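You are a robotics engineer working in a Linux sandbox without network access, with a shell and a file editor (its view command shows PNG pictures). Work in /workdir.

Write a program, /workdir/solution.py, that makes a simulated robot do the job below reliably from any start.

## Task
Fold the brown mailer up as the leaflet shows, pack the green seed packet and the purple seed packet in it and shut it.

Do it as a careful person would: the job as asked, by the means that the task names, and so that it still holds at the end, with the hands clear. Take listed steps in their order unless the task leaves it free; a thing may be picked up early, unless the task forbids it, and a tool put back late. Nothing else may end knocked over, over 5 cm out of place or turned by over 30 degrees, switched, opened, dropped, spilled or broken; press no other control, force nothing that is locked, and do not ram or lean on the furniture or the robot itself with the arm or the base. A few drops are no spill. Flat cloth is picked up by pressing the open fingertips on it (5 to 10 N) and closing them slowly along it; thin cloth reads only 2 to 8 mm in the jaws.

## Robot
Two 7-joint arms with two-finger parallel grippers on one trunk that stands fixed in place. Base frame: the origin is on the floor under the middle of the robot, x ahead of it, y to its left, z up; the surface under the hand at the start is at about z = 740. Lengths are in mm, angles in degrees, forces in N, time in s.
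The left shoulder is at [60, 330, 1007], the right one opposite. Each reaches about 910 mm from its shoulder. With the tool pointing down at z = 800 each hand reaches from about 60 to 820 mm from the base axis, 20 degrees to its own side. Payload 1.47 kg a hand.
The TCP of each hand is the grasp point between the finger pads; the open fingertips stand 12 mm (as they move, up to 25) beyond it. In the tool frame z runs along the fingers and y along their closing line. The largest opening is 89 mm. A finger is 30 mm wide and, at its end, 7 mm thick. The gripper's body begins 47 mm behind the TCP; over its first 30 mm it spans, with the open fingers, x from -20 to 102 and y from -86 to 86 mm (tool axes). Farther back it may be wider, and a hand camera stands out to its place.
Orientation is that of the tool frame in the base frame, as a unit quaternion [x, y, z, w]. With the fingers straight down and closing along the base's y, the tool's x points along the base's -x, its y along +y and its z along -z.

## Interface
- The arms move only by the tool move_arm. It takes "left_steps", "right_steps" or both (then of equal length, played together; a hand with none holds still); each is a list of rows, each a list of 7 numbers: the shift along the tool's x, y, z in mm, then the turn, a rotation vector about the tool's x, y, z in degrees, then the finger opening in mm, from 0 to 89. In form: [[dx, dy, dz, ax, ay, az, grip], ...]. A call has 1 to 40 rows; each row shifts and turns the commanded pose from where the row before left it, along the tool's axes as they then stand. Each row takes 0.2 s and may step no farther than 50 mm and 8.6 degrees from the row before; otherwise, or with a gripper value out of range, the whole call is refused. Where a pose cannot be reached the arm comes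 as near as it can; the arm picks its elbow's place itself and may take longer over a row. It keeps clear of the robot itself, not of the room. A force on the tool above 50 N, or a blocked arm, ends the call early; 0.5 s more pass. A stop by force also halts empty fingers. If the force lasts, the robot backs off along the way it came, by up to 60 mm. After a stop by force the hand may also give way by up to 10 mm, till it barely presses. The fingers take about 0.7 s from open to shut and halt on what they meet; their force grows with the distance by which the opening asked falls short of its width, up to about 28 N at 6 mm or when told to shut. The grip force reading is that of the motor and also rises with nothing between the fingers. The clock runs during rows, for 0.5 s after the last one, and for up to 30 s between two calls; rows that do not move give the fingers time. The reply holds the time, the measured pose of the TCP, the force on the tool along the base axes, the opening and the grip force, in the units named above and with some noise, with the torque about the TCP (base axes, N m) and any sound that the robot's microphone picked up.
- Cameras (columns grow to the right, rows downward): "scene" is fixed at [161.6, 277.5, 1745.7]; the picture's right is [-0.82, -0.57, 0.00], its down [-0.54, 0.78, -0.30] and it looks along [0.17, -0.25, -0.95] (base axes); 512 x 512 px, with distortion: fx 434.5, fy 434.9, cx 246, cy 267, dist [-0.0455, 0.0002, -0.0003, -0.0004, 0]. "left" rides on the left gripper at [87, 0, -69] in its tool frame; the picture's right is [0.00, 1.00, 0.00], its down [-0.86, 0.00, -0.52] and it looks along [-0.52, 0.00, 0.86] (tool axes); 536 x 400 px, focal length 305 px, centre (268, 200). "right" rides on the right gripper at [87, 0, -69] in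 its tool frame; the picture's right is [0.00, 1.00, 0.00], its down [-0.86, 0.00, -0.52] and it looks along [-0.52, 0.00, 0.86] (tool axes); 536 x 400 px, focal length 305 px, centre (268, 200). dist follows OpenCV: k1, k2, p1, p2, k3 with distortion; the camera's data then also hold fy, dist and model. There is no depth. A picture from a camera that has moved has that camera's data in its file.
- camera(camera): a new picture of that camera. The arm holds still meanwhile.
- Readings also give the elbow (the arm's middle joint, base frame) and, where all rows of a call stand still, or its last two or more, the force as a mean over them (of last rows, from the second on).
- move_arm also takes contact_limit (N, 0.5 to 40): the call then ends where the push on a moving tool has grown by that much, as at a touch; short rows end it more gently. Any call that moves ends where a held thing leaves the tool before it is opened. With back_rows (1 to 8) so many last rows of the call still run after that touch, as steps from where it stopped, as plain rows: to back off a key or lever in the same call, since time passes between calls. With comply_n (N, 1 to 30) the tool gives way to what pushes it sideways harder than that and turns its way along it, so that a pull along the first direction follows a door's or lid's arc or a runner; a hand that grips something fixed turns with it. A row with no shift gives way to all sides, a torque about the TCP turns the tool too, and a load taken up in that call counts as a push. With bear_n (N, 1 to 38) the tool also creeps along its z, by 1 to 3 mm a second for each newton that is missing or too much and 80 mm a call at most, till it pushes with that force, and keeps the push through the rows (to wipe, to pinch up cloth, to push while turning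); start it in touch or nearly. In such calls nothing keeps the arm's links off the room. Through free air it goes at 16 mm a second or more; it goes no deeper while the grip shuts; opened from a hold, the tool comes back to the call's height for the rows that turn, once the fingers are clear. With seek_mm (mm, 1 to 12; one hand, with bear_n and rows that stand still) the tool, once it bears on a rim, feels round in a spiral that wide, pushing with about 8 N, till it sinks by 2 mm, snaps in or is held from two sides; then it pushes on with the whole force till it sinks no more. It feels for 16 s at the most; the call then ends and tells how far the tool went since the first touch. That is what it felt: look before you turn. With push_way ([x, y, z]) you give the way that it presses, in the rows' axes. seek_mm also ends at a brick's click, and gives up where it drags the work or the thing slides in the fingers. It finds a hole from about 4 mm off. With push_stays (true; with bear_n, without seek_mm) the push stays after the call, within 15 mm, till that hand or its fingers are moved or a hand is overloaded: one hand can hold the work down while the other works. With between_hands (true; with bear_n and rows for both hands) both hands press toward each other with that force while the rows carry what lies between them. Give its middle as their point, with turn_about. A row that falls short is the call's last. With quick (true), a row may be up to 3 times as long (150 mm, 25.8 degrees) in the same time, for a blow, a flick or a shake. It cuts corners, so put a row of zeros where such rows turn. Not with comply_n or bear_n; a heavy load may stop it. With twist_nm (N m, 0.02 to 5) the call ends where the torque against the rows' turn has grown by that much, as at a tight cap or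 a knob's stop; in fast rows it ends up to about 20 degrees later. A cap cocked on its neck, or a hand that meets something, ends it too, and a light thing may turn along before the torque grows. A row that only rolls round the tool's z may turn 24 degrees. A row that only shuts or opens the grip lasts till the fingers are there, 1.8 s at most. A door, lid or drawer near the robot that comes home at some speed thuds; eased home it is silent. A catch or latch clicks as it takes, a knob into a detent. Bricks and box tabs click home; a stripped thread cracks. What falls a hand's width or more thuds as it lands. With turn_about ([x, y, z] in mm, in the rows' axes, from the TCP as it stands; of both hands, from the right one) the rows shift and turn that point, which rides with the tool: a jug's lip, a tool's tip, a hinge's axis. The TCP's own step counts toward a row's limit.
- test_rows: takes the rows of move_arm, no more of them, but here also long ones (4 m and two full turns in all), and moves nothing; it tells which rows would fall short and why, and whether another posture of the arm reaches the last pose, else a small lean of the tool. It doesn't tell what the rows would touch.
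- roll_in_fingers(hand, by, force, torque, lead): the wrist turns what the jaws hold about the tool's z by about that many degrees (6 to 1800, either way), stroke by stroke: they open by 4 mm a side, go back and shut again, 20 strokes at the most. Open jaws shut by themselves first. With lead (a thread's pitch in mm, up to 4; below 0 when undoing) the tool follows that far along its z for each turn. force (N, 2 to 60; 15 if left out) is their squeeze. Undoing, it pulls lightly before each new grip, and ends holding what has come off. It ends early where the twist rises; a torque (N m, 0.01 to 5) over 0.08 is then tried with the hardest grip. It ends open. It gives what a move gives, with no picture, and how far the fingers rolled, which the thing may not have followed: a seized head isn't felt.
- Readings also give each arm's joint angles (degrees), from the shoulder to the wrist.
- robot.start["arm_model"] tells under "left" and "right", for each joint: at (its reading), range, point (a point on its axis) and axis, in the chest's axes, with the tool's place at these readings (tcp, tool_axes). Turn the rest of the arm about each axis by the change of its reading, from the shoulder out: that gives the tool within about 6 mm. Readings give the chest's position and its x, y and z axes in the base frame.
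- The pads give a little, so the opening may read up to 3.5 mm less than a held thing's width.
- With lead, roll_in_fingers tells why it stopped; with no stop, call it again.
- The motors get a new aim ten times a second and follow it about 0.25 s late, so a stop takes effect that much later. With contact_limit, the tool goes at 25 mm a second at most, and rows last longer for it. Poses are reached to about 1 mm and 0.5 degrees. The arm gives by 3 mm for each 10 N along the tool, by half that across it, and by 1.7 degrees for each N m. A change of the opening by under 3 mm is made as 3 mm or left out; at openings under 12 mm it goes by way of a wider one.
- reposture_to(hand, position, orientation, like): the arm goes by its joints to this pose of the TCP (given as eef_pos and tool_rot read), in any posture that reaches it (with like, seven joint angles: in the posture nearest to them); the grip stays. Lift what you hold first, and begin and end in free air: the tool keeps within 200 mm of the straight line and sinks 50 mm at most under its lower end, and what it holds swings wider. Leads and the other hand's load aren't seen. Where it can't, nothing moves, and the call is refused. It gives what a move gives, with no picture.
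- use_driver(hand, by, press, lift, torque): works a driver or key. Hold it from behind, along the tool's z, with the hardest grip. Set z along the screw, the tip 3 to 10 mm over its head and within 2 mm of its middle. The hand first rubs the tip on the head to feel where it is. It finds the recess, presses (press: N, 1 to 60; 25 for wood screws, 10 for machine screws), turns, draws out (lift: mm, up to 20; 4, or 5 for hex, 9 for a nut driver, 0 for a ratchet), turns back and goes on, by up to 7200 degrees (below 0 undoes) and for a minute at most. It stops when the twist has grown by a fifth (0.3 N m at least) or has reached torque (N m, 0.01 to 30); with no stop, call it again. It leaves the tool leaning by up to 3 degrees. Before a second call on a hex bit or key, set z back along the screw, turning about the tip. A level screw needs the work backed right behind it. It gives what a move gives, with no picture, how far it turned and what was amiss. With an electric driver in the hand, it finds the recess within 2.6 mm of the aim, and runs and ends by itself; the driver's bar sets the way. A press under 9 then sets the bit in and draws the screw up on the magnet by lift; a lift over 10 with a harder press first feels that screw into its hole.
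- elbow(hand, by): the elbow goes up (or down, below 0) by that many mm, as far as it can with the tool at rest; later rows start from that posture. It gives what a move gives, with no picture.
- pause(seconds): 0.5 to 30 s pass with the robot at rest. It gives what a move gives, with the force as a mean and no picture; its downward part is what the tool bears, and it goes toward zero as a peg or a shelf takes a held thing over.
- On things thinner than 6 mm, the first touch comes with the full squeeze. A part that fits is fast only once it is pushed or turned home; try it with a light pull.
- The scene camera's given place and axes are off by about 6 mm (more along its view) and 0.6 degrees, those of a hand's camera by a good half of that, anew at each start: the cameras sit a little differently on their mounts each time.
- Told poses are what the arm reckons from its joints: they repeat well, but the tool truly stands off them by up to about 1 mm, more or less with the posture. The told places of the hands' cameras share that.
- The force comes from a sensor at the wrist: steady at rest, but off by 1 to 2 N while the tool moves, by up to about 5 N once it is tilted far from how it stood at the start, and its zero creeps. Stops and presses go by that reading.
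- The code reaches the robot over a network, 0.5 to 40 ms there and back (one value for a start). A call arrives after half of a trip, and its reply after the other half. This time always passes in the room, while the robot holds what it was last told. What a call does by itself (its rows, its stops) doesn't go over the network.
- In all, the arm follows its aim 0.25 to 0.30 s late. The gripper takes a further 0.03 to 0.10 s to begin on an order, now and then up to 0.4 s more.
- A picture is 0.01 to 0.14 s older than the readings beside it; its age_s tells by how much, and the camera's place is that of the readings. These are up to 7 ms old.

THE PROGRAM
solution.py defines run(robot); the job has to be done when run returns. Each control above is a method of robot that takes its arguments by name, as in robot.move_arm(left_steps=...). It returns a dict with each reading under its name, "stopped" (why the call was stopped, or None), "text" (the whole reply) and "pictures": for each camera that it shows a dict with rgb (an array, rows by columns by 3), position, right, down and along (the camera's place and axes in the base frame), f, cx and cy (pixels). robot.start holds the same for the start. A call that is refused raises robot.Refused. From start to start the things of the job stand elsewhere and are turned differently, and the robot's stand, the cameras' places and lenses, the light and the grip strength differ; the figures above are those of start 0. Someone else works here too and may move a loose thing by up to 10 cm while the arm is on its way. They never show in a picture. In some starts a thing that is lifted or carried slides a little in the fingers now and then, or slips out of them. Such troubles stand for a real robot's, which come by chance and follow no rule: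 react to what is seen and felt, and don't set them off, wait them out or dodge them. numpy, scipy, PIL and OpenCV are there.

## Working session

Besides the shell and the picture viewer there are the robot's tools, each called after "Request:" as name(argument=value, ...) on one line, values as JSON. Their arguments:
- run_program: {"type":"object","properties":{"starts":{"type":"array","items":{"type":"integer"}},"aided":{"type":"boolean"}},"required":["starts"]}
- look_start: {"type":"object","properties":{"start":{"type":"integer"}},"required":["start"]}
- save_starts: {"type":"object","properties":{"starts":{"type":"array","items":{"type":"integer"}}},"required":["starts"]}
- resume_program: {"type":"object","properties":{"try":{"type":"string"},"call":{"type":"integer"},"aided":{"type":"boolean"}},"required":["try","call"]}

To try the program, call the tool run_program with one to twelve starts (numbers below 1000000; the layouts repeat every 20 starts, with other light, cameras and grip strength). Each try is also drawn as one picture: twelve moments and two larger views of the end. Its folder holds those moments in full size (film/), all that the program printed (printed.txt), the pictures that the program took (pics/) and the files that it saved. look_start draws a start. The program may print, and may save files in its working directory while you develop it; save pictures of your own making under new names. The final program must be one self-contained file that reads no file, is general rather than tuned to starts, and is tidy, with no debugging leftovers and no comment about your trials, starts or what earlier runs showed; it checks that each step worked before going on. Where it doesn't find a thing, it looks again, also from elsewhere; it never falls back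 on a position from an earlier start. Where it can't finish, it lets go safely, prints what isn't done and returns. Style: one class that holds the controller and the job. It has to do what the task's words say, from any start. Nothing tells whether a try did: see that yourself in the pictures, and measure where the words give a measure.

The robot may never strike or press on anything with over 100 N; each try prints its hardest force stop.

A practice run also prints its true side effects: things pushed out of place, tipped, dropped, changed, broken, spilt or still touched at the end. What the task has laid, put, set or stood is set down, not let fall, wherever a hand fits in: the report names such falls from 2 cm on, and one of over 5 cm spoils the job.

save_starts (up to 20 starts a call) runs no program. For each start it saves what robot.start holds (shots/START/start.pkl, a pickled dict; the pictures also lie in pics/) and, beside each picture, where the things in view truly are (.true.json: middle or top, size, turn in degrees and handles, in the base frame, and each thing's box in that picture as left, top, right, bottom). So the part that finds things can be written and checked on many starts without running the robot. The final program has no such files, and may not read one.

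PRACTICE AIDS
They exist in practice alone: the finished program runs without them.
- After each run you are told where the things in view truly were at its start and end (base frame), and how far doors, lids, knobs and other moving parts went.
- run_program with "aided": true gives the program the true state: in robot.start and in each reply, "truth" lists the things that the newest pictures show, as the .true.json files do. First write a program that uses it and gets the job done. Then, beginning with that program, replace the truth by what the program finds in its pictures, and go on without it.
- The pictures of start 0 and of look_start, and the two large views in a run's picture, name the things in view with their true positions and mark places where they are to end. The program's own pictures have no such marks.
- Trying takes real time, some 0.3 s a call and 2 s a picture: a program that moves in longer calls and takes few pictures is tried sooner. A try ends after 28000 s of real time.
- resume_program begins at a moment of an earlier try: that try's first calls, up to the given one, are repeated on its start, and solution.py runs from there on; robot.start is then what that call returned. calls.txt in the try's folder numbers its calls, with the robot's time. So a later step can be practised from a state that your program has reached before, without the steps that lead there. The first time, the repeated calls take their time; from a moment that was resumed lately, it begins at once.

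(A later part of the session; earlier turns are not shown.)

Request:
run_program(starts=[219,200,209,217,201,205], aided=true)

```text
start 219: the program ran to its end; ended at 1125 s after 700 calls; force stops 0; side effects: none; picture: runs/076_start219/film.png
truly, at the start (base frame, mm): brown mailer middle [499.0, 180.0, 741.0], turned -48.0 degrees; seed packet middle [348.0, -120.0, 749.0], turned -13.0 degrees; brown mailer inside top [502.0, 183.0, 743.0], turned -48.0 degrees; seed packet middle [525.0, -46.0, 749.0], turned -79.0 degrees; drive brush middle [536.0, -173.0, 769.0], turned -90.0 degrees; brown mailer left wall top middle [403.0, 286.0, 741.0], turned to -0.0 degrees (shut 90.0, open 0.0); brown mailer left outer wall middle [426.0, 261.0, 741.0], turned to -0.0 degrees (shut 90.0, open 0.0); brown mailer left inner wall middle [381.0, 311.0, 741.0], turned to -0.0 degrees (shut 90.0, open 0.0); brown mailer left back ear middle [493.0, 304.0, 741.0], turned to 0.0 degrees (shut 90.0, open 0.0); short brush middle [520.0, -241.0, 769.0], turned -90.0 degrees; brown mailer left front ear middle [376.0, 200.0, 741.0], turned to -0.0 degrees (shut 90.0, open 0.0); roller rest middle [520.0, -206.0, 747.0], turned -90.0 degrees; brown mailer left lid wing middle [556.0, 351.0, 741.0], turned to 0.0 degrees (shut 90.0, open 0.0); brown mailer back wall middle [558.0, 233.0, 741.0], turned to -0.0 degrees (shut 90.0, open 0.0); divider middle [495.0, 511.0, 789.0], turned 0.0 degrees; brown mailer front wall middle [440.0, 127.0, 741.0], turned to 0.0 degrees (shut 90.0, open 0.0)
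truly, at the end (base frame, mm): brown mailer middle [436.0, 98.0, 741.0], turned -80.0 degrees; seed packet middle [438.0, 99.0, 752.0], turned 100.0 degrees; brown mailer inside top [440.0, 98.0, 743.0], turned -80.0 degrees; seed packet middle [440.0, 101.0, 770.0], turned 99.0 degrees; splash guard middle [416.0, -490.0, 790.0], turned -90.0 degrees; bearing keeper middle [357.0, -356.0, 758.0], turned 0.0 degrees; bearing keeper middle [409.0, -356.0, 758.0], turned 0.0 degrees; fittings board middle [385.0, -468.0, 752.0], turned -90.0 degrees; divider middle [495.0, 511.0, 789.0], turned 0.0 degrees; short slat middle [495.0, 545.0, 770.0], turned 0.0 degrees; brown mailer left wall top middle [423.0, 172.0, 802.0], turned to 92.6 degrees (shut 90.0, open 0.0); short slat middle [495.0, 579.0, 770.0], turned 0.0 degrees; brusher frame middle [557.0, -393.0, 791.0], turned -90.0 degrees; short slat middle [495.0, 613.0, 770.0], turned 0.0 degrees; brown mailer left outer wall middle [423.0, 175.0, 772.0], turned to 89.6 degrees (shut 90.0, open 0.0); short slat holder middle [495.0, 579.0, 750.0], turned -90.0 degrees
truly, parts that move: brown mailer left wall top turns from 90 (shut) to 0 (open) degrees: -0 at the start, -0 to 99.6 on the way, 92.6 at the end; brown mailer left outer wall turns from 90 (shut) to 0 (open) degrees: -0 at the start, -0 to 90.5 on the way, 89.6 at the end; brown mailer left inner wall turns from 90 (shut) to 0 (open) degrees: -0 at the start, -0.1 to 109.5 on the way, 86.7 at the end; brown mailer left back ear turns from 90 (shut) to 0 (open) degrees: 0 at the start, -27.8 to 157.4 on the way, 89.4 at the end; brown mailer left front ear turns from 90 (shut) to 0 (open) degrees: -0 at the start, -27.9 to 162.7 on the way, 89.4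 at the end; brown mailer left lid wing turns from 90 (shut) to 0 (open) degrees: 0 at the start, 0 to 162.7 on the way, 94.6 at the end; brown mailer back wall turns from 90 (shut) to 0 (open) degrees: -0 at the start, -0 to 148.1 on the way, 91.1 at the end; brown mailer front wall turns from 90 (shut) to 0 (open) degrees: 0 at the start, 0 to 147 on the way, 89.3 at the end
ALL DONE t=1125 cpu=36

start 200: the program ran to its end; ended at 1152 s after 720 calls; force stops 0; side effects: none; picture: runs/076_start200/film.png
truly, at the start (base frame, mm): brown mailer middle [304.0, 152.0, 741.0], turned -91.0 degrees; seed packet middle [263.0, -120.0, 749.0], turned 107.0 degrees; brown mailer inside top [308.0, 152.0, 743.0], turned -91.0 degrees; seed packet middle [455.0, -80.0, 749.0], turned -162.0 degrees; drive brush middle [436.0, -173.0, 769.0], turned -90.0 degrees; short brush middle [420.0, -241.0, 769.0], turned -90.0 degrees; roller rest middle [420.0, -206.0, 747.0], turned -90.0 degrees; brusher leaflet middle [694.0, -393.0, 873.0], turned -90.0 degrees; brusher frame middle [457.0, -393.0, 791.0], turned -90.0 degrees; brown mailer left back ear middle [384.0, 247.0, 741.0], turned to 0.0 degrees (shut 90.0, open 0.0); brown mailer right lid wing middle [460.0, 60.0, 741.0], turned to 0.0 degrees (shut 90.0, open 0.0); brown mailer left outer wall middle [306.0, 261.0, 741.0], turned to -0.0 degrees (shut 90.0, open 0.0); brown mailer left wall top middle [307.0, 295.0, 741.0], turned to -0.0 degrees (shut 90.0, open 0.0); brown mailer left lid wing middle [463.0, 239.0, 741.0], turned to 0.0 degrees (shut 90.0, open 0.0); brown mailer left inner wall middle [307.0, 328.0, 741.0], turned to -0.0 degrees (shut 90.0, open 0.0); brown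 mailer back wall middle [384.0, 151.0, 741.0], turned to -0.0 degrees (shut 90.0, open 0.0)
truly, at the end (base frame, mm): brown mailer middle [406.0, 113.0, 741.0], turned -71.0 degrees; seed packet middle [409.0, 113.0, 752.0], turned -71.0 degrees; brown mailer inside top [410.0, 114.0, 743.0], turned -71.0 degrees; seed packet middle [406.0, 112.0, 770.0], turned -71.0 degrees; splash guard middle [316.0, -490.0, 790.0], turned -90.0 degrees; divider middle [395.0, 511.0, 789.0], turned 0.0 degrees; bearing keeper middle [309.0, -356.0, 758.0], turned 0.0 degrees; bearing keeper middle [257.0, -356.0, 758.0], turned 0.0 degrees; brusher frame middle [457.0, -393.0, 791.0], turned -90.0 degrees; short slat middle [395.0, 545.0, 770.0], turned 0.0 degrees; fittings board middle [285.0, -468.0, 752.0], turned -90.0 degrees; short slat middle [395.0, 579.0, 770.0], turned 0.0 degrees; brown mailer left wall top middle [382.0, 184.0, 802.0], turned to 93.1 degrees (shut 90.0, open 0.0); short brush middle [420.0, -241.0, 769.0], turned -90.0 degrees; short slat middle [395.0, 613.0, 770.0], turned 0.0 degrees; short slat holder middle [395.0, 579.0, 750.0], turned -90.0 degrees
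truly, parts that move: brown mailer left back ear turns from 90 (shut) to 0 (open) degrees: 0 at the start, -24.4 to 158.4 on the way, 89.4 at the end; brown mailer right lid wing turns from 90 (shut) to 0 (open) degrees: 0 at the start, 0 to 166.2 on the way, 96.2 at the end; brown mailer left outer wall turns from 90 (shut) to 0 (open) degrees: -0 at the start, -0.2 to 90.5 on the way, 89.6 at the end; brown mailer left wall top turns from 90 (shut) to 0 (open) degrees: -0 at the start, -0.7 to 99.3 on the way, 93.1 at the end; brown mailer left lid wing turns from 90 (shut) to 0 (open) degrees: 0 at the start, 0 to 160.9 on the way, 92.2 at the end; brown mailer left inner wall turns from 90 (shut) to 0 (open) degrees: -0 at the start, -0 to 111.3 on the way, 86.2 at the end; brown mailer back wall turns from 90 (shut) to 0 (open) degrees: -0 at the start, -0 to 146.7 on the way, 91.1 at the end; brown mailer lid turns from 90 (shut) to 0 (open) degrees: -0 at the start, -87.3 to 91.5 on the way, 91.5 at the end
ALL DONE t=1152 cpu=40

start 209: the program ran to its end; ended at 1134 s after 694 calls; force stops 0; side effects: none; picture: runs/076_start209/film.png
truly, at the start (base frame, mm): brown mailer middle [308.0, 130.0, 741.0], turned -78.0 degrees; seed packet middle [331.0, -199.0, 749.0], turned -78.0 degrees; brown mailer inside top [312.0, 131.0, 743.0], turned -78.0 degrees; seed packet middle [490.0, -77.0, 749.0], turned 168.0 degrees; brown mailer left lid wing middle [444.0, 249.0, 741.0], turned to 0.0 degrees (shut 90.0, open 0.0); brown mailer left back ear middle [365.0, 240.0, 741.0], turned to 0.0 degrees (shut 90.0, open 0.0); brown mailer back wall middle [386.0, 146.0, 741.0], turned to -0.0 degrees (shut 90.0, open 0.0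); brown mailer lid middle [463.0, 162.0, 741.0], turned to -0.0 degrees (shut 90.0, open 0.0); brown mailer tuck flap middle [535.0, 177.0, 741.0], turned to -0.0 degrees (shut 90.0, open 0.0); brown mailer left outer wall middle [286.0, 237.0, 741.0], turned to -0.0 degrees (shut 90.0, open 0.0); divider middle [395.0, 411.0, 789.0], turned 0.0 degrees; brown mailer left wall top middle [280.0, 270.0, 741.0], turned to -0.0 degrees (shut 90.0, open 0.0); brown mailer right lid wing middle [480.0, 75.0, 741.0], turned to 0.0 degrees (shut 90.0, open 0.0); brown mailer right back ear middle [404.0, 52.0, 741.0], turned to 0.0 degrees (shut 90.0, open 0.0); brown mailer left inner wall middle [273.0, 303.0, 741.0], turned to -0.0 degrees (shut 90.0, open 0.0); brown mailer left front ear middle [213.0, 209.0, 741.0], turned to -0.0 degrees (shut 90.0, open 0.0)
truly, at the end (base frame, mm): brown mailer middle [434.0, 99.0, 741.0], turned -82.0 degrees; seed packet middle [435.0, 101.0, 752.0], turned 98.0 degrees; brown mailer inside top [438.0, 100.0, 743.0], turned -82.0 degrees; seed packet middle [435.0, 98.0, 770.0], turned -82.0 degrees; divider middle [395.0, 411.0, 789.0], turned 0.0 degrees; short slat middle [395.0, 445.0, 770.0], turned 0.0 degrees; bearing keeper middle [309.0, -456.0, 758.0], turned 0.0 degrees; short slat middle [395.0, 479.0, 770.0], turned 0.0 degrees; bearing keeper middle [257.0, -456.0, 758.0], turned 0.0 degrees; short slat middle [395.0, 513.0, 770.0], turned 0.0 degrees; short brush middle [420.0, -341.0, 769.0], turned -90.0 degrees; splash guard middle [316.0, -590.0, 790.0], turned -90.0 degrees; short slat middle [395.0, 547.0, 770.0], turned 0.0 degrees; brusher frame middle [457.0, -493.0, 791.0], turned -90.0 degrees; short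 slat holder middle [395.0, 479.0, 750.0], turned -90.0 degrees; drive brush middle [436.0, -273.0, 769.0], turned -90.0 degrees
truly, parts that move: brown mailer left lid wing turns from 90 (shut) to 0 (open) degrees: 0 at the start, 0 to 161.8 on the way, 94.3 at the end; brown mailer left back ear turns from 90 (shut) to 0 (open) degrees: 0 at the start, -27.6 to 159.9 on the way, 90 at the end; brown mailer back wall turns from 90 (shut) to 0 (open) degrees: -0 at the start, -0 to 147.7 on the way, 91.1 at the end; brown mailer lid turns from 90 (shut) to 0 (open) degrees: -0 at the start, -85.4 to 91.5 on the way, 91.5 at the end; brown mailer tuck flap turns from 90 (shut) to 0 (open) degrees: -0 at the start, -1.1 to 116 on the way, 88.1 at the end; brown mailer left outer wall turns from 90 (shut) to 0 (open) degrees: -0 at the start, -0.1 to 90.5 on the way, 89.6 at the end; brown mailer left wall top turns from 90 (shut) to 0 (open) degrees: -0 at the start, -0.8 to 99.4 on the way, 93.3 at the end; brown mailer right lid wing turns from 90 (shut) to 0 (open) degrees: 0 at the start, 0 to 163.9 on the way, 95.7 at the end
ALL DONE t=1134 cpu=36

start 217: the program ran to its end; ended at 1218 s after 778 calls; force stops 0; side effects: none; picture: runs/076_start217/film.png
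truly, at the start (base frame, mm): brown mailer middle [439.0, 147.0, 742.0], turned -30.0 degrees; seed packet middle [397.0, -29.0, 749.0], turned -14.0 degrees; brown mailer inside top [441.0, 150.0, 743.0], turned -30.0 degrees; seed packet middle [516.0, -104.0, 749.0], turned 104.0 degrees; drive brush middle [536.0, -273.0, 769.0], turned -90.0 degrees; brown mailer back wall middle [478.0, 216.0, 742.0], turned to 0.0 degrees (shut 90.0, open 0.0); brown mailer lid middle [517.0, 283.0, 742.0], turned to 0.0 degrees (shut 90.0, open 0.0); brown mailer left back ear middle [394.0, 262.0, 742.0], turned to 0.0 degrees (shut 90.0, open 0.0); brown mailer left lid wing middle [439.0, 327.0, 742.0], turned to -0.0 degrees (shut 90.0, open 0.0); divider middle [495.0, 411.0, 789.0], turned 0.0 degrees; brown mailer right back ear middle [561.0, 167.0, 742.0], turned to 0.0 degrees (shut 90.0, open 0.0); brown mailer right lid wing middle [594.0, 239.0, 742.0], turned to -0.0 degrees (shut 90.0, open 0.0); short brush middle [520.0, -341.0, 769.0], turned -90.0 degrees; roller rest middle [520.0, -306.0, 747.0], turned -90.0 degrees; brown mailer tuck flap middle [554.0, 348.0, 742.0], turned to -0.0 degrees (shut 90.0, open 0.0); brown mailer left outer wall middle [344.0, 201.0, 742.0], turned to 0.0 degrees (shut 90.0, open 0.0)
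truly, at the end (base frame, mm): brown mailer middle [539.0, 99.0, 741.0], turned -80.0 degrees; bearing keeper middle [357.0, -456.0, 758.0], turned 0.0 degrees; bearing keeper middle [409.0, -456.0, 758.0], turned 0.0 degrees; splash guard middle [416.0, -590.0, 790.0], turned -90.0 degrees; fittings board middle [385.0, -568.0, 752.0], turned -90.0 degrees; short brush middle [520.0, -341.0, 769.0], turned -90.0 degrees; brusher frame middle [557.0, -493.0, 791.0], turned -90.0 degrees; drive brush middle [536.0, -273.0, 769.0], turned -90.0 degrees; roller rest middle [520.0, -306.0, 747.0], turned -90.0 degrees; brown mailer left wall top middle [525.0, 173.0, 802.0], turned to 92.6 degrees (shut 90.0, open 0.0); brown mailer left outer wall middle [525.0, 177.0, 772.0], turned to 89.6 degrees (shut 90.0, open 0.0); brown mailer left inner wall middle [526.0, 170.0, 773.0], turned to 86.7 degrees (shut 90.0, open 0.0); brown mailer left lid wing middle [529.0, 163.0, 778.0], turned to 96.3 degrees (shut 90.0, open 0.0)
truly, parts that move: brown mailer back wall turns from 90 (shut) to 0 (open) degrees: 0 at the start, 0 to 145.3 on the way, 91 at the end; brown mailer lid turns from 90 (shut) to 0 (open) degrees: 0 at the start, -86.8 to 91.5 on the way, 91.5 at the end; brown mailer left back ear turns from 90 (shut) to 0 (open) degrees: 0 at the start, -20.7 to 156 on the way, 89.4 at the end; brown mailer left lid wing turns from 90 (shut) to 0 (open) degrees: -0 at the start, -0 to 166.4 on the way, 96.3 at the end; brown mailer right back ear turns from 90 (shut) to 0 (open) degrees: 0 at the start, -20.7 to 157.7 on the way, 89.9 at the end; brown mailer right lid wing turns from 90 (shut) to 0 (open) degrees: -0 at the start, -0.2 to 163.4 on the way,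 95.3 at the end; brown mailer tuck flap turns from 90 (shut) to 0 (open) degrees: -0 at the start, -0.2 to 117.2 on the way, 88.1 at the end; brown mailer left outer wall turns from 90 (shut) to 0 (open) degrees: 0 at the start, 0 to 90.5 on the way, 89.6 at the end
  [190] park green from [396.8 -25.5  76.2]
  [208] parked at [ 374.3 -215.4   75.3] [(374.0, -218.0, 749.0, 75.0, 0), (516.0, -104.0, 749.0, 194.0, 0)]
  [604] r FAILS q=0.53 at [519.2  98.1  59.9] err [-0.8  0.1 -0.1] 
ALL DONE t=1218 cpu=42

start 201: the program ran to its end; ended at 1258 s after 775 calls; force stops 0; side effects: none; picture: runs/076_start201/film.png
truly, at the start (base frame, mm): brown mailer middle [348.0, 59.0, 741.0], turned -101.0 degrees; seed packet middle [435.0, -174.0, 749.0], turned 148.0 degrees; brown mailer inside top [352.0, 58.0, 743.0], turned -101.0 degrees; seed packet middle [543.0, -213.0, 749.0], turned -51.0 degrees; divider middle [395.0, 311.0, 789.0], turned 0.0 degrees; brown mailer left back ear middle [443.0, 139.0, 741.0], turned to 0.0 degrees (shut 90.0, open 0.0); brown mailer left lid wing middle [519.0, 117.0, 741.0], turned to 0.0 degrees (shut 90.0, open 0.0); brown mailer left wall top middle [375.0, 199.0, 741.0], turned to -0.0 degrees (shut 90.0, open 0.0); brown mailer left inner wall middle [381.0, 232.0, 741.0], turned to -0.0 degrees (shut 90.0, open 0.0); brown mailer left outer wall middle [369.0, 166.0, 741.0], turned to -0.0 degrees (shut 90.0, open 0.0); short slat middle [395.0, 345.0, 770.0], turned 0.0 degrees; brown mailer back wall middle [426.0, 44.0, 741.0], turned to -0.0 degrees (shut 90.0, open 0.0); brown mailer lid middle [503.0, 29.0, 741.0], turned to -0.0 degrees (shut 90.0, open 0.0); short slat middle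 [395.0, 379.0, 770.0], turned 0.0 degrees; brown mailer left front ear middle [290.0, 168.0, 741.0], turned to -0.0 degrees (shut 90.0, open 0.0); brown mailer tuck flap middle [576.0, 15.0, 741.0], turned to -0.0 degrees (shut 90.0, open 0.0)
truly, at the end (base frame, mm): brown mailer middle [506.0, 30.0, 741.0], turned -90.0 degrees; corner post middle [315.0, 526.0, 801.0], turned -180.0 degrees; divider middle [395.0, 318.0, 789.0], turned 0.0 degrees; short slat middle [395.0, 413.0, 770.0], turned 0.0 degrees; short slat middle [395.0, 447.0, 770.0], turned 0.0 degrees; short slat middle [395.0, 379.0, 770.0], turned 0.0 degrees; short brush middle [420.0, -441.0, 769.0], turned -90.0 degrees; short slat middle [395.0, 345.0, 770.0], turned 0.0 degrees; drive brush middle [436.0, -373.0, 769.0], turned -90.0 degrees; short slat holder middle [395.0, 379.0, 750.0], turned -90.0 degrees; roller rest middle [420.0, -406.0, 747.0], turned -90.0 degrees; bearing keeper middle [309.0, -556.0, 758.0], turned 0.0 degrees; bearing keeper middle [257.0, -556.0, 758.0], turned 0.0 degrees; brusher frame middle [457.0, -593.0, 791.0], turned -90.0 degrees; post holder middle [287.0, 607.0, 749.0], turned -90.0 degrees; splash guard middle [316.0, -690.0, 790.0], turned -90.0 degrees
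truly, parts that move: brown mailer left back ear turns from 90 (shut) to 0 (open) degrees: 0 at the start, -23.7 to 162.2 on the way, 89.4 at the end; brown mailer left lid wing turns from 90 (shut) to 0 (open) degrees: 0 at the start, 0 to 171.1 on the way, 100.4 at the end; brown mailer left wall top turns from 90 (shut) to 0 (open) degrees: -0 at the start, -0.1 to 99.4 on the way, 91.6 at the end; brown mailer left inner wall turns from 90 (shut) to 0 (open) degrees: -0 at the start, -0 to 110.5 on the way, 87.7 at the end; brown mailer left outer wall turns from 90 (shut) to 0 (open) degrees: -0 at the start, -0 to 90.5 on the way, 89.5 at the end; brown mailer back wall turns from 90 (shut) to 0 (open) degrees: -0 at the start, -0 to 146.4 on the way, 91 at the end; brown mailer lid turns from 90 (shut) to 0 (open) degrees: -0 at the start, -83.9 to 91.5 on the way, 91.5 at the end; brown mailer left front ear turns from 90 (shut) to 0 (open) degrees: -0 at the start, -28 to 162.7 on the way, 89.4 at the end
  [262] park green from [ 431.4 -175.2   57.2]
fold the first side: the left hand finds no free way
     travel:898 < park:1834 < park:2175 < station:1396 < take_up:1588 < fold_side:1630 [273]
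  [293] park green from [ 435.8 -169.2   58.5]
  [312] parked at [ 391.3 -262.9   11.4] [(395.0, -260.0, 749.0, 192.0, 0), (543.0, -213.0, 749.0, 39.0, 0)]
  [555] r FAILS q=0.50 at [549.5 -16.5 -19.5] err [ 0.5 -3.5  0.5] 
shut the lid: the left hand finds no free way
ALL DONE t=1258 cpu=59

start 205: the program ran to its end; ended at 1116 s after 682 calls; force stops 0; side effects: none; picture: runs/076_start205/film.png
truly, at the start (base frame, mm): brown mailer middle [425.0, 211.0, 741.0], turned -58.0 degrees; seed packet middle [438.0, -34.0, 749.0], turned -47.0 degrees; brown mailer inside top [429.0, 213.0, 743.0], turned -58.0 degrees; seed packet middle [561.0, -67.0, 749.0], turned 110.0 degrees; drive brush middle [486.0, -173.0, 769.0], turned -90.0 degrees; short brush middle [470.0, -241.0, 769.0], turned -90.0 degrees; roller rest middle [470.0, -206.0, 747.0], turned -90.0 degrees; brown mailer left outer wall middle [368.0, 304.0, 741.0], turned to -0.0 degrees (shut 90.0, open 0.0); brown mailer left back ear middle [441.0, 334.0, 741.0], turned to 0.0 degrees (shut 90.0, open 0.0); brown mailer right inner wall middle [518.0, 62.0, 741.0], turned to -0.0 degrees (shut 90.0, open 0.0); brown mailer left wall top middle [350.0, 332.0, 741.0], turned to -0.0 degrees (shut 90.0, open 0.0); brown mailer left inner wall middle [332.0, 360.0, 741.0], turned to -0.0 degrees (shut 90.0, open 0.0); brown mailer right front ear middle [410.0, 88.0, 741.0], turned to -0.0 degrees (shut 90.0, open 0.0); brown mailer back wall middle [493.0, 253.0, 741.0], turned to -0.0 degrees (shut 90.0, open 0.0); brown mailer right wall top middle [501.0, 90.0, 741.0], turned to -0.0 degrees (shut 90.0, open 0.0); brown mailer left front ear middle [308.0,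 252.0, 741.0], turned to -0.0 degrees (shut 90.0, open 0.0)
truly, at the end (base frame, mm): brown mailer middle [432.0, 100.0, 741.0], turned -82.0 degrees; seed packet middle [434.0, 96.0, 752.0], turned 98.0 degrees; brown mailer inside top [436.0, 100.0, 743.0], turned -82.0 degrees; seed packet middle [434.0, 98.0, 770.0], turned -82.0 degrees; splash guard middle [366.0, -490.0, 790.0], turned -90.0 degrees; divider middle [445.0, 511.0, 789.0], turned 0.0 degrees; bearing keeper middle [307.0, -356.0, 758.0], turned 0.0 degrees; bearing keeper middle [359.0, -356.0, 758.0], turned 0.0 degrees; fittings board middle [335.0, -468.0, 752.0], turned -90.0 degrees; short slat middle [445.0, 545.0, 770.0], turned 0.0 degrees; brusher frame middle [507.0, -393.0, 791.0], turned -90.0 degrees; short slat middle [445.0, 579.0, 770.0], turned 0.0 degrees; brown mailer left wall top middle [422.0, 174.0, 802.0], turned to 92.6 degrees (shut 90.0, open 0.0); short slat middle [445.0, 613.0, 770.0], turned 0.0 degrees; short brush middle [470.0, -241.0, 769.0], turned -90.0 degrees; short slat holder middle [445.0, 579.0, 750.0], turned -90.0 degrees
truly, parts that move: brown mailer left outer wall turns from 90 (shut) to 0 (open) degrees: -0 at the start, -0 to 90.5 on the way, 89.6 at the end; brown mailer left back ear turns from 90 (shut) to 0 (open) degrees: 0 at the start, -26.6 to 159.2 on the way, 89.4 at the end; brown mailer right inner wall turns from 90 (shut) to 0 (open) degrees: -0 at the start, -0 to 111.1 on the way, 87.3 at the end; brown mailer left wall top turns from 90 (shut) to 0 (open) degrees: -0 at the start, -0 to 99.5 on the way, 92.6 at the end; brown mailer left inner wall turns from 90 (shut) to 0 (open) degrees: -0 at the start, -0.1 to 108.7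 on the way, 86.7 at the end; brown mailer right front ear turns from 90 (shut) to 0 (open) degrees: -0 at the start, -27.9 to 166.3 on the way, 89.4 at the end; brown mailer back wall turns from 90 (shut) to 0 (open) degrees: -0 at the start, -0 to 147.4 on the way, 91 at the end; brown mailer right wall top turns from 90 (shut) to 0 (open) degrees: -0 at the start, -0.7 to 99.6 on the way, 92 at the end
ALL DONE t=1116 cpu=42
```

```bash
cd /workdir; cut -c1-190 runs/076_start201/notes.txt | sed -n '1,200p' | grep -v "sees q=0.[89]" | head -70
```

```text
== 0 find the mailer call 0 t=0 cpu=0
  calibrated table 740.0 [ 0.1 -4.4 -3.   0.2 -0.5 -0.3] [-4.4  1.4 -2.5  0.   0.4 -0.4] q=0.91 at [347.9  56.5 -10.8] err [-0.1 -2.5  0.2] 
  packets {'green': array([ 433.6, -176.7,   57.7]), 'purple': array([ 539.5, -215.7,   39.3])} white {'left': array([1.1, 1.1, 1.1]), 'right': array([1.2, 1.2, 1.1])}
== 1 fold the front wall up call 39 t=56 cpu=3
  [45] l sees q=0.79 at [337.9  61.4 -10.6] err [-10.1   2.4   0.4] 
  [49] l sees q=0.76 at [337.4  61.6 -10.8] err [-10.6   2.6   0.2] 
== 2 fold the back wall up call 87 t=134 cpu=4
  [93] bring [353.4  54.7  -9.7] -> [355.  55.   0.] by ['left']
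  [183] let_go<fold_back: stopped=stopped in row 3 (right hand): the held thing left the tool; the commanded pose is now the measured one  
== 3 turn the first two ears in call 185 t=279 cpu=7
  [185] bring [358.4  54.1   0.4] -> [400.  70. -10.] by ['left']
== 4 turn the other two ears in call 217 t=346 cpu=9
  [217] bring [400.5  70.9 -10.1] -> [385.  55. -10.] by ['left']
== 5 fold the first side call 262 t=430 cpu=12
  [262] park green from [ 431.4 -175.2   57.2]
  [272] in hand [ 0.8 -0.6] [(432.0, -174.0, 749.0, 238.0, 0), (543.0, -213.0, 749.0, 39.0, 0)]
fold the first side: the left hand finds no free way
     travel:898 < park:1834 < park:2175 < station:1396 < take_up:1588 < fold_side:1630 [273]
  [293] park green from [ 435.8 -169.2   58.5]
  [303] in hand [-7.3  5.8] [(434.0, -176.0, 749.0, 238.0, 0), (543.0, -213.0, 749.0, 39.0, 0)]
  [312] parked at [ 391.3 -262.9   11.4] [(395.0, -260.0, 749.0, 192.0, 0), (543.0, -213.0, 749.0, 39.0, 0)]
  [312] bring [389.9  52.1  -9.8] -> [520. 100. -20.] by ['left']
  [316] l sees q=0.76 at [388.9  51.5  -9.6] err [ 1.9 -4.5  0.4] 
  [388] drag_tab_down<fold_side: stopped=None heard: click 
== 6 fold the second side call 412 t=690 cpu=39
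  [412] bring [521.6 103.6 -19.3] -> [520. -80.  20.] by ['left']
  [424] r sees q=0.79 at [518.5 -80.1  19.3] err [-1.5 -1.1  0.3] 
  [488] drag_tab_down<fold_side: stopped=None heard: click 
== 7 pack the green packet call 513 t=849 cpu=45
  [513] bring [526.8 -82.7  19.1] -> [550. -20. -20.] by ['right']
  [523] l sees q=0.76 at [550.3 -16.3 -19.5] err [ 1.3 -3.3  0.5] 
  [542] in hand [-7.   4.9] [(395.0, -264.0, 749.0, 191.0, 0), (543.0, -213.0, 749.0, 39.0, 0)]
  [551] in hand [0.5 0.1] [(492.0, -171.0, 777.0, -20.0, 0), (543.0, -213.0, 749.0, 39.0, 0)]
  [555] r FAILS q=0.50 at [549.5 -16.5 -19.5] err [ 0.5 -3.5  0.5] 
  [557] in hand [ 0.3 -0.9] [(543.0, -15.0, 832.0, -20.0, 0), (543.0, -213.0, 749.0, 39.0, 0)]
== 8 pack the purple packet call 572 t=935 cpu=48
  [578] l sees q=0.77 at [551.8 -16.7 -19.4] err [ 0.8 -2.7  0.6] 
  [587] in hand [-0.5  9.1] [(557.0, -18.0, 752.0, -20.0, 0), (543.0, -212.0, 749.0, 39.0, 0)]
  [590] l sees q=0.77 at [551.9 -16.8 -19.3] err [ 0.9 -2.8  0.7] 
  [597] in hand [-3.4  4.5] [(557.0, -18.0, 752.0, -20.0, 0), (496.0, -172.0, 777.0, -20.0, 0)]
  [601] r sees q=0.57 at [552.6 -14.2 -19.8] err [ 1.6 -0.2  0.2] 
  [603] in hand [-4.5  3.7] [(557.0, -18.0, 752.0, -20.0, 0), (537.0, -11.0, 831.0, -19.0, 0)]
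== 9 fold the first wing call 617 t=1006 cpu=50
  [617] bring [549.9 -14.  -19.9] -> [505. -20.   0.] by ['right']
== 10 shut the lid call 659 t=1076 cpu=53
shut the lid: the left hand finds no free way
     travel:898 < tip_lid:1969 < shut:1926 [693]
  [695] draw_out<back_off<back_off: stopped=stopped in row 3 (right hand): the held thing left the tool; the commanded pose is now the measured one  
  [702] bring [515.3 -21.2   1.4] -> [505.  25.   0.] by ['left']
  [706] l sees q=0.68 at [514.2 -22.3   1.2] err [ 1.2 -4.3  0.2] 
  [721] r sees q=0.78 at [503.1  27.7   0.7] err [-1.9 -1.3  0.7] 
  [739] l sees q=0.72 at [508.1  24.8   0.6] err [ 2.1 -4.2  0.6] 
  [749] l sees q=0.79 at [506.9  25.8  -0. ] err [ 0.9 -3.2 -0. ] L=31/29 F=62/64
  [759] bear<let_go: stopped=stopped in row 1 (right hand): the held thing left the tool; the commanded pose is now the measured one  
  [772] l sees q=0.78 at [507.4  26.4   0.4] err [ 1.4 -3.6  0.4] L=86/92 F=86/88
ALL DONE t=1258 cpu=59
```

View /workdir/runs/076_start201/film.png

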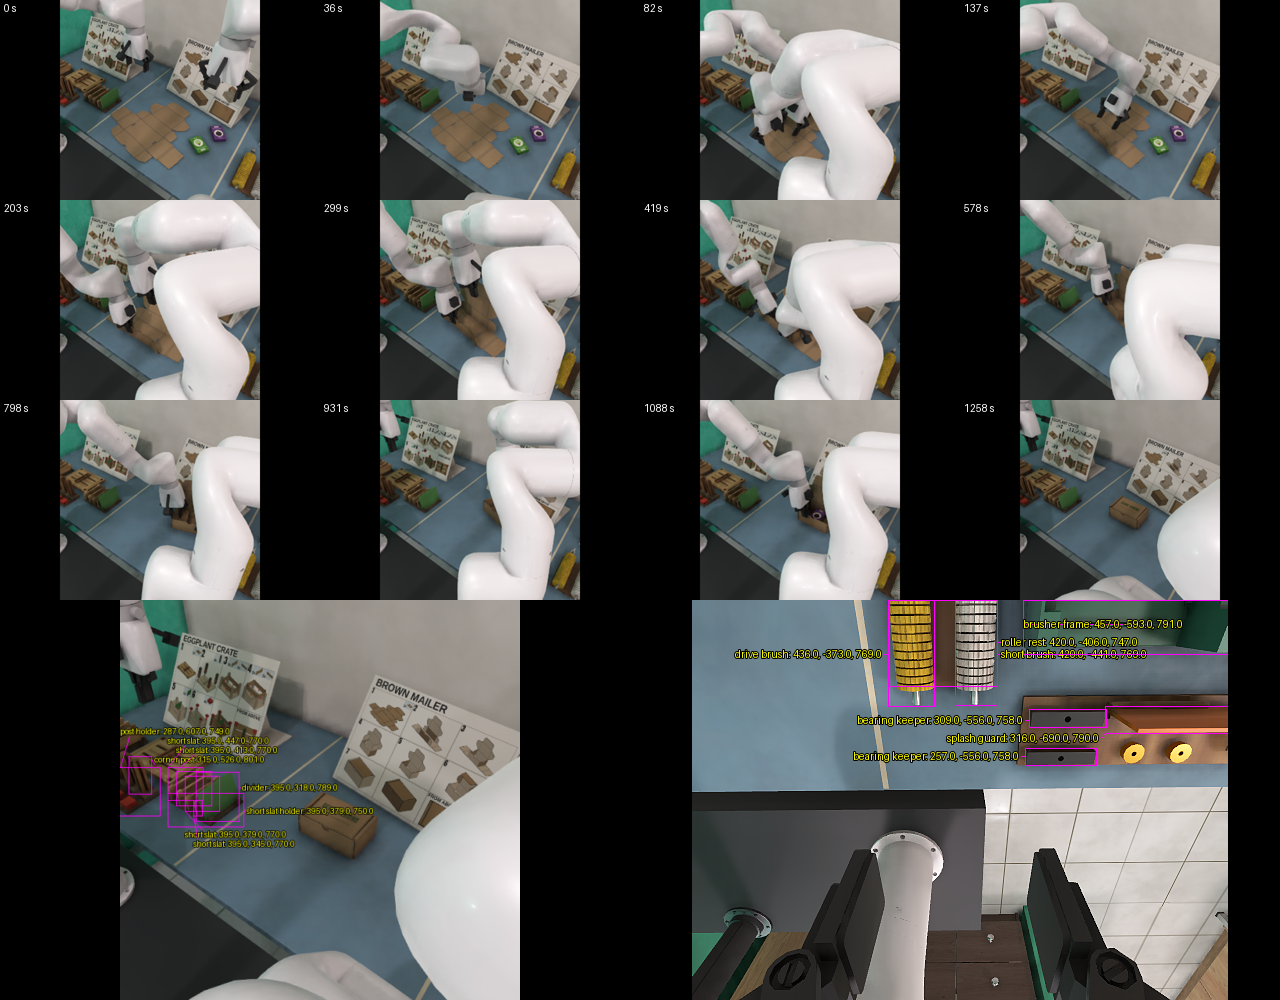

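```bash
cd /workdir; wc -l src/*.py; ls runs | tail -20; ls dev
```

```text
   289 src/a_geometry.py
   330 src/b_poses.py
   332 src/c_motion.py
   287 src/d2_finding.py
   166 src/d_vision.py
   633 src/e_job.py
  2037 total
068_start113
069_start102
069_start111
069_start113
070_start102
070_start111
070_start113
070_start114
071_start116
071_start118
072_start116
073_start116
074_start116
075_start116
076_start200
076_start201
076_start205
076_start209
076_start217
076_start219
bik.py
dry.py
dry2.py
dry3.py
dryall.sh
e1.py
e10.py
e11.py
e12.py
e13.py
e2.py
e3.py
e4.py
e5.py
e6.py
e7.py
e8.py
e9.py
geom.py
lib0.py
lib1.py
lockb.py
m.py
map1.py
mk.sh
mk2.py
mk3.py
mk4.py
mkx.py
model.py
mont.py
p1.py
pk.py
rect.py
revis.py
scanb.py
showmap.py
side2d.py
sidelog.py
sub.py
tail.py
vis.py
vt1.py
why.py
x1.py
x2.py
x3.py
x4.py
x5.py
x6.py
x7.py
```

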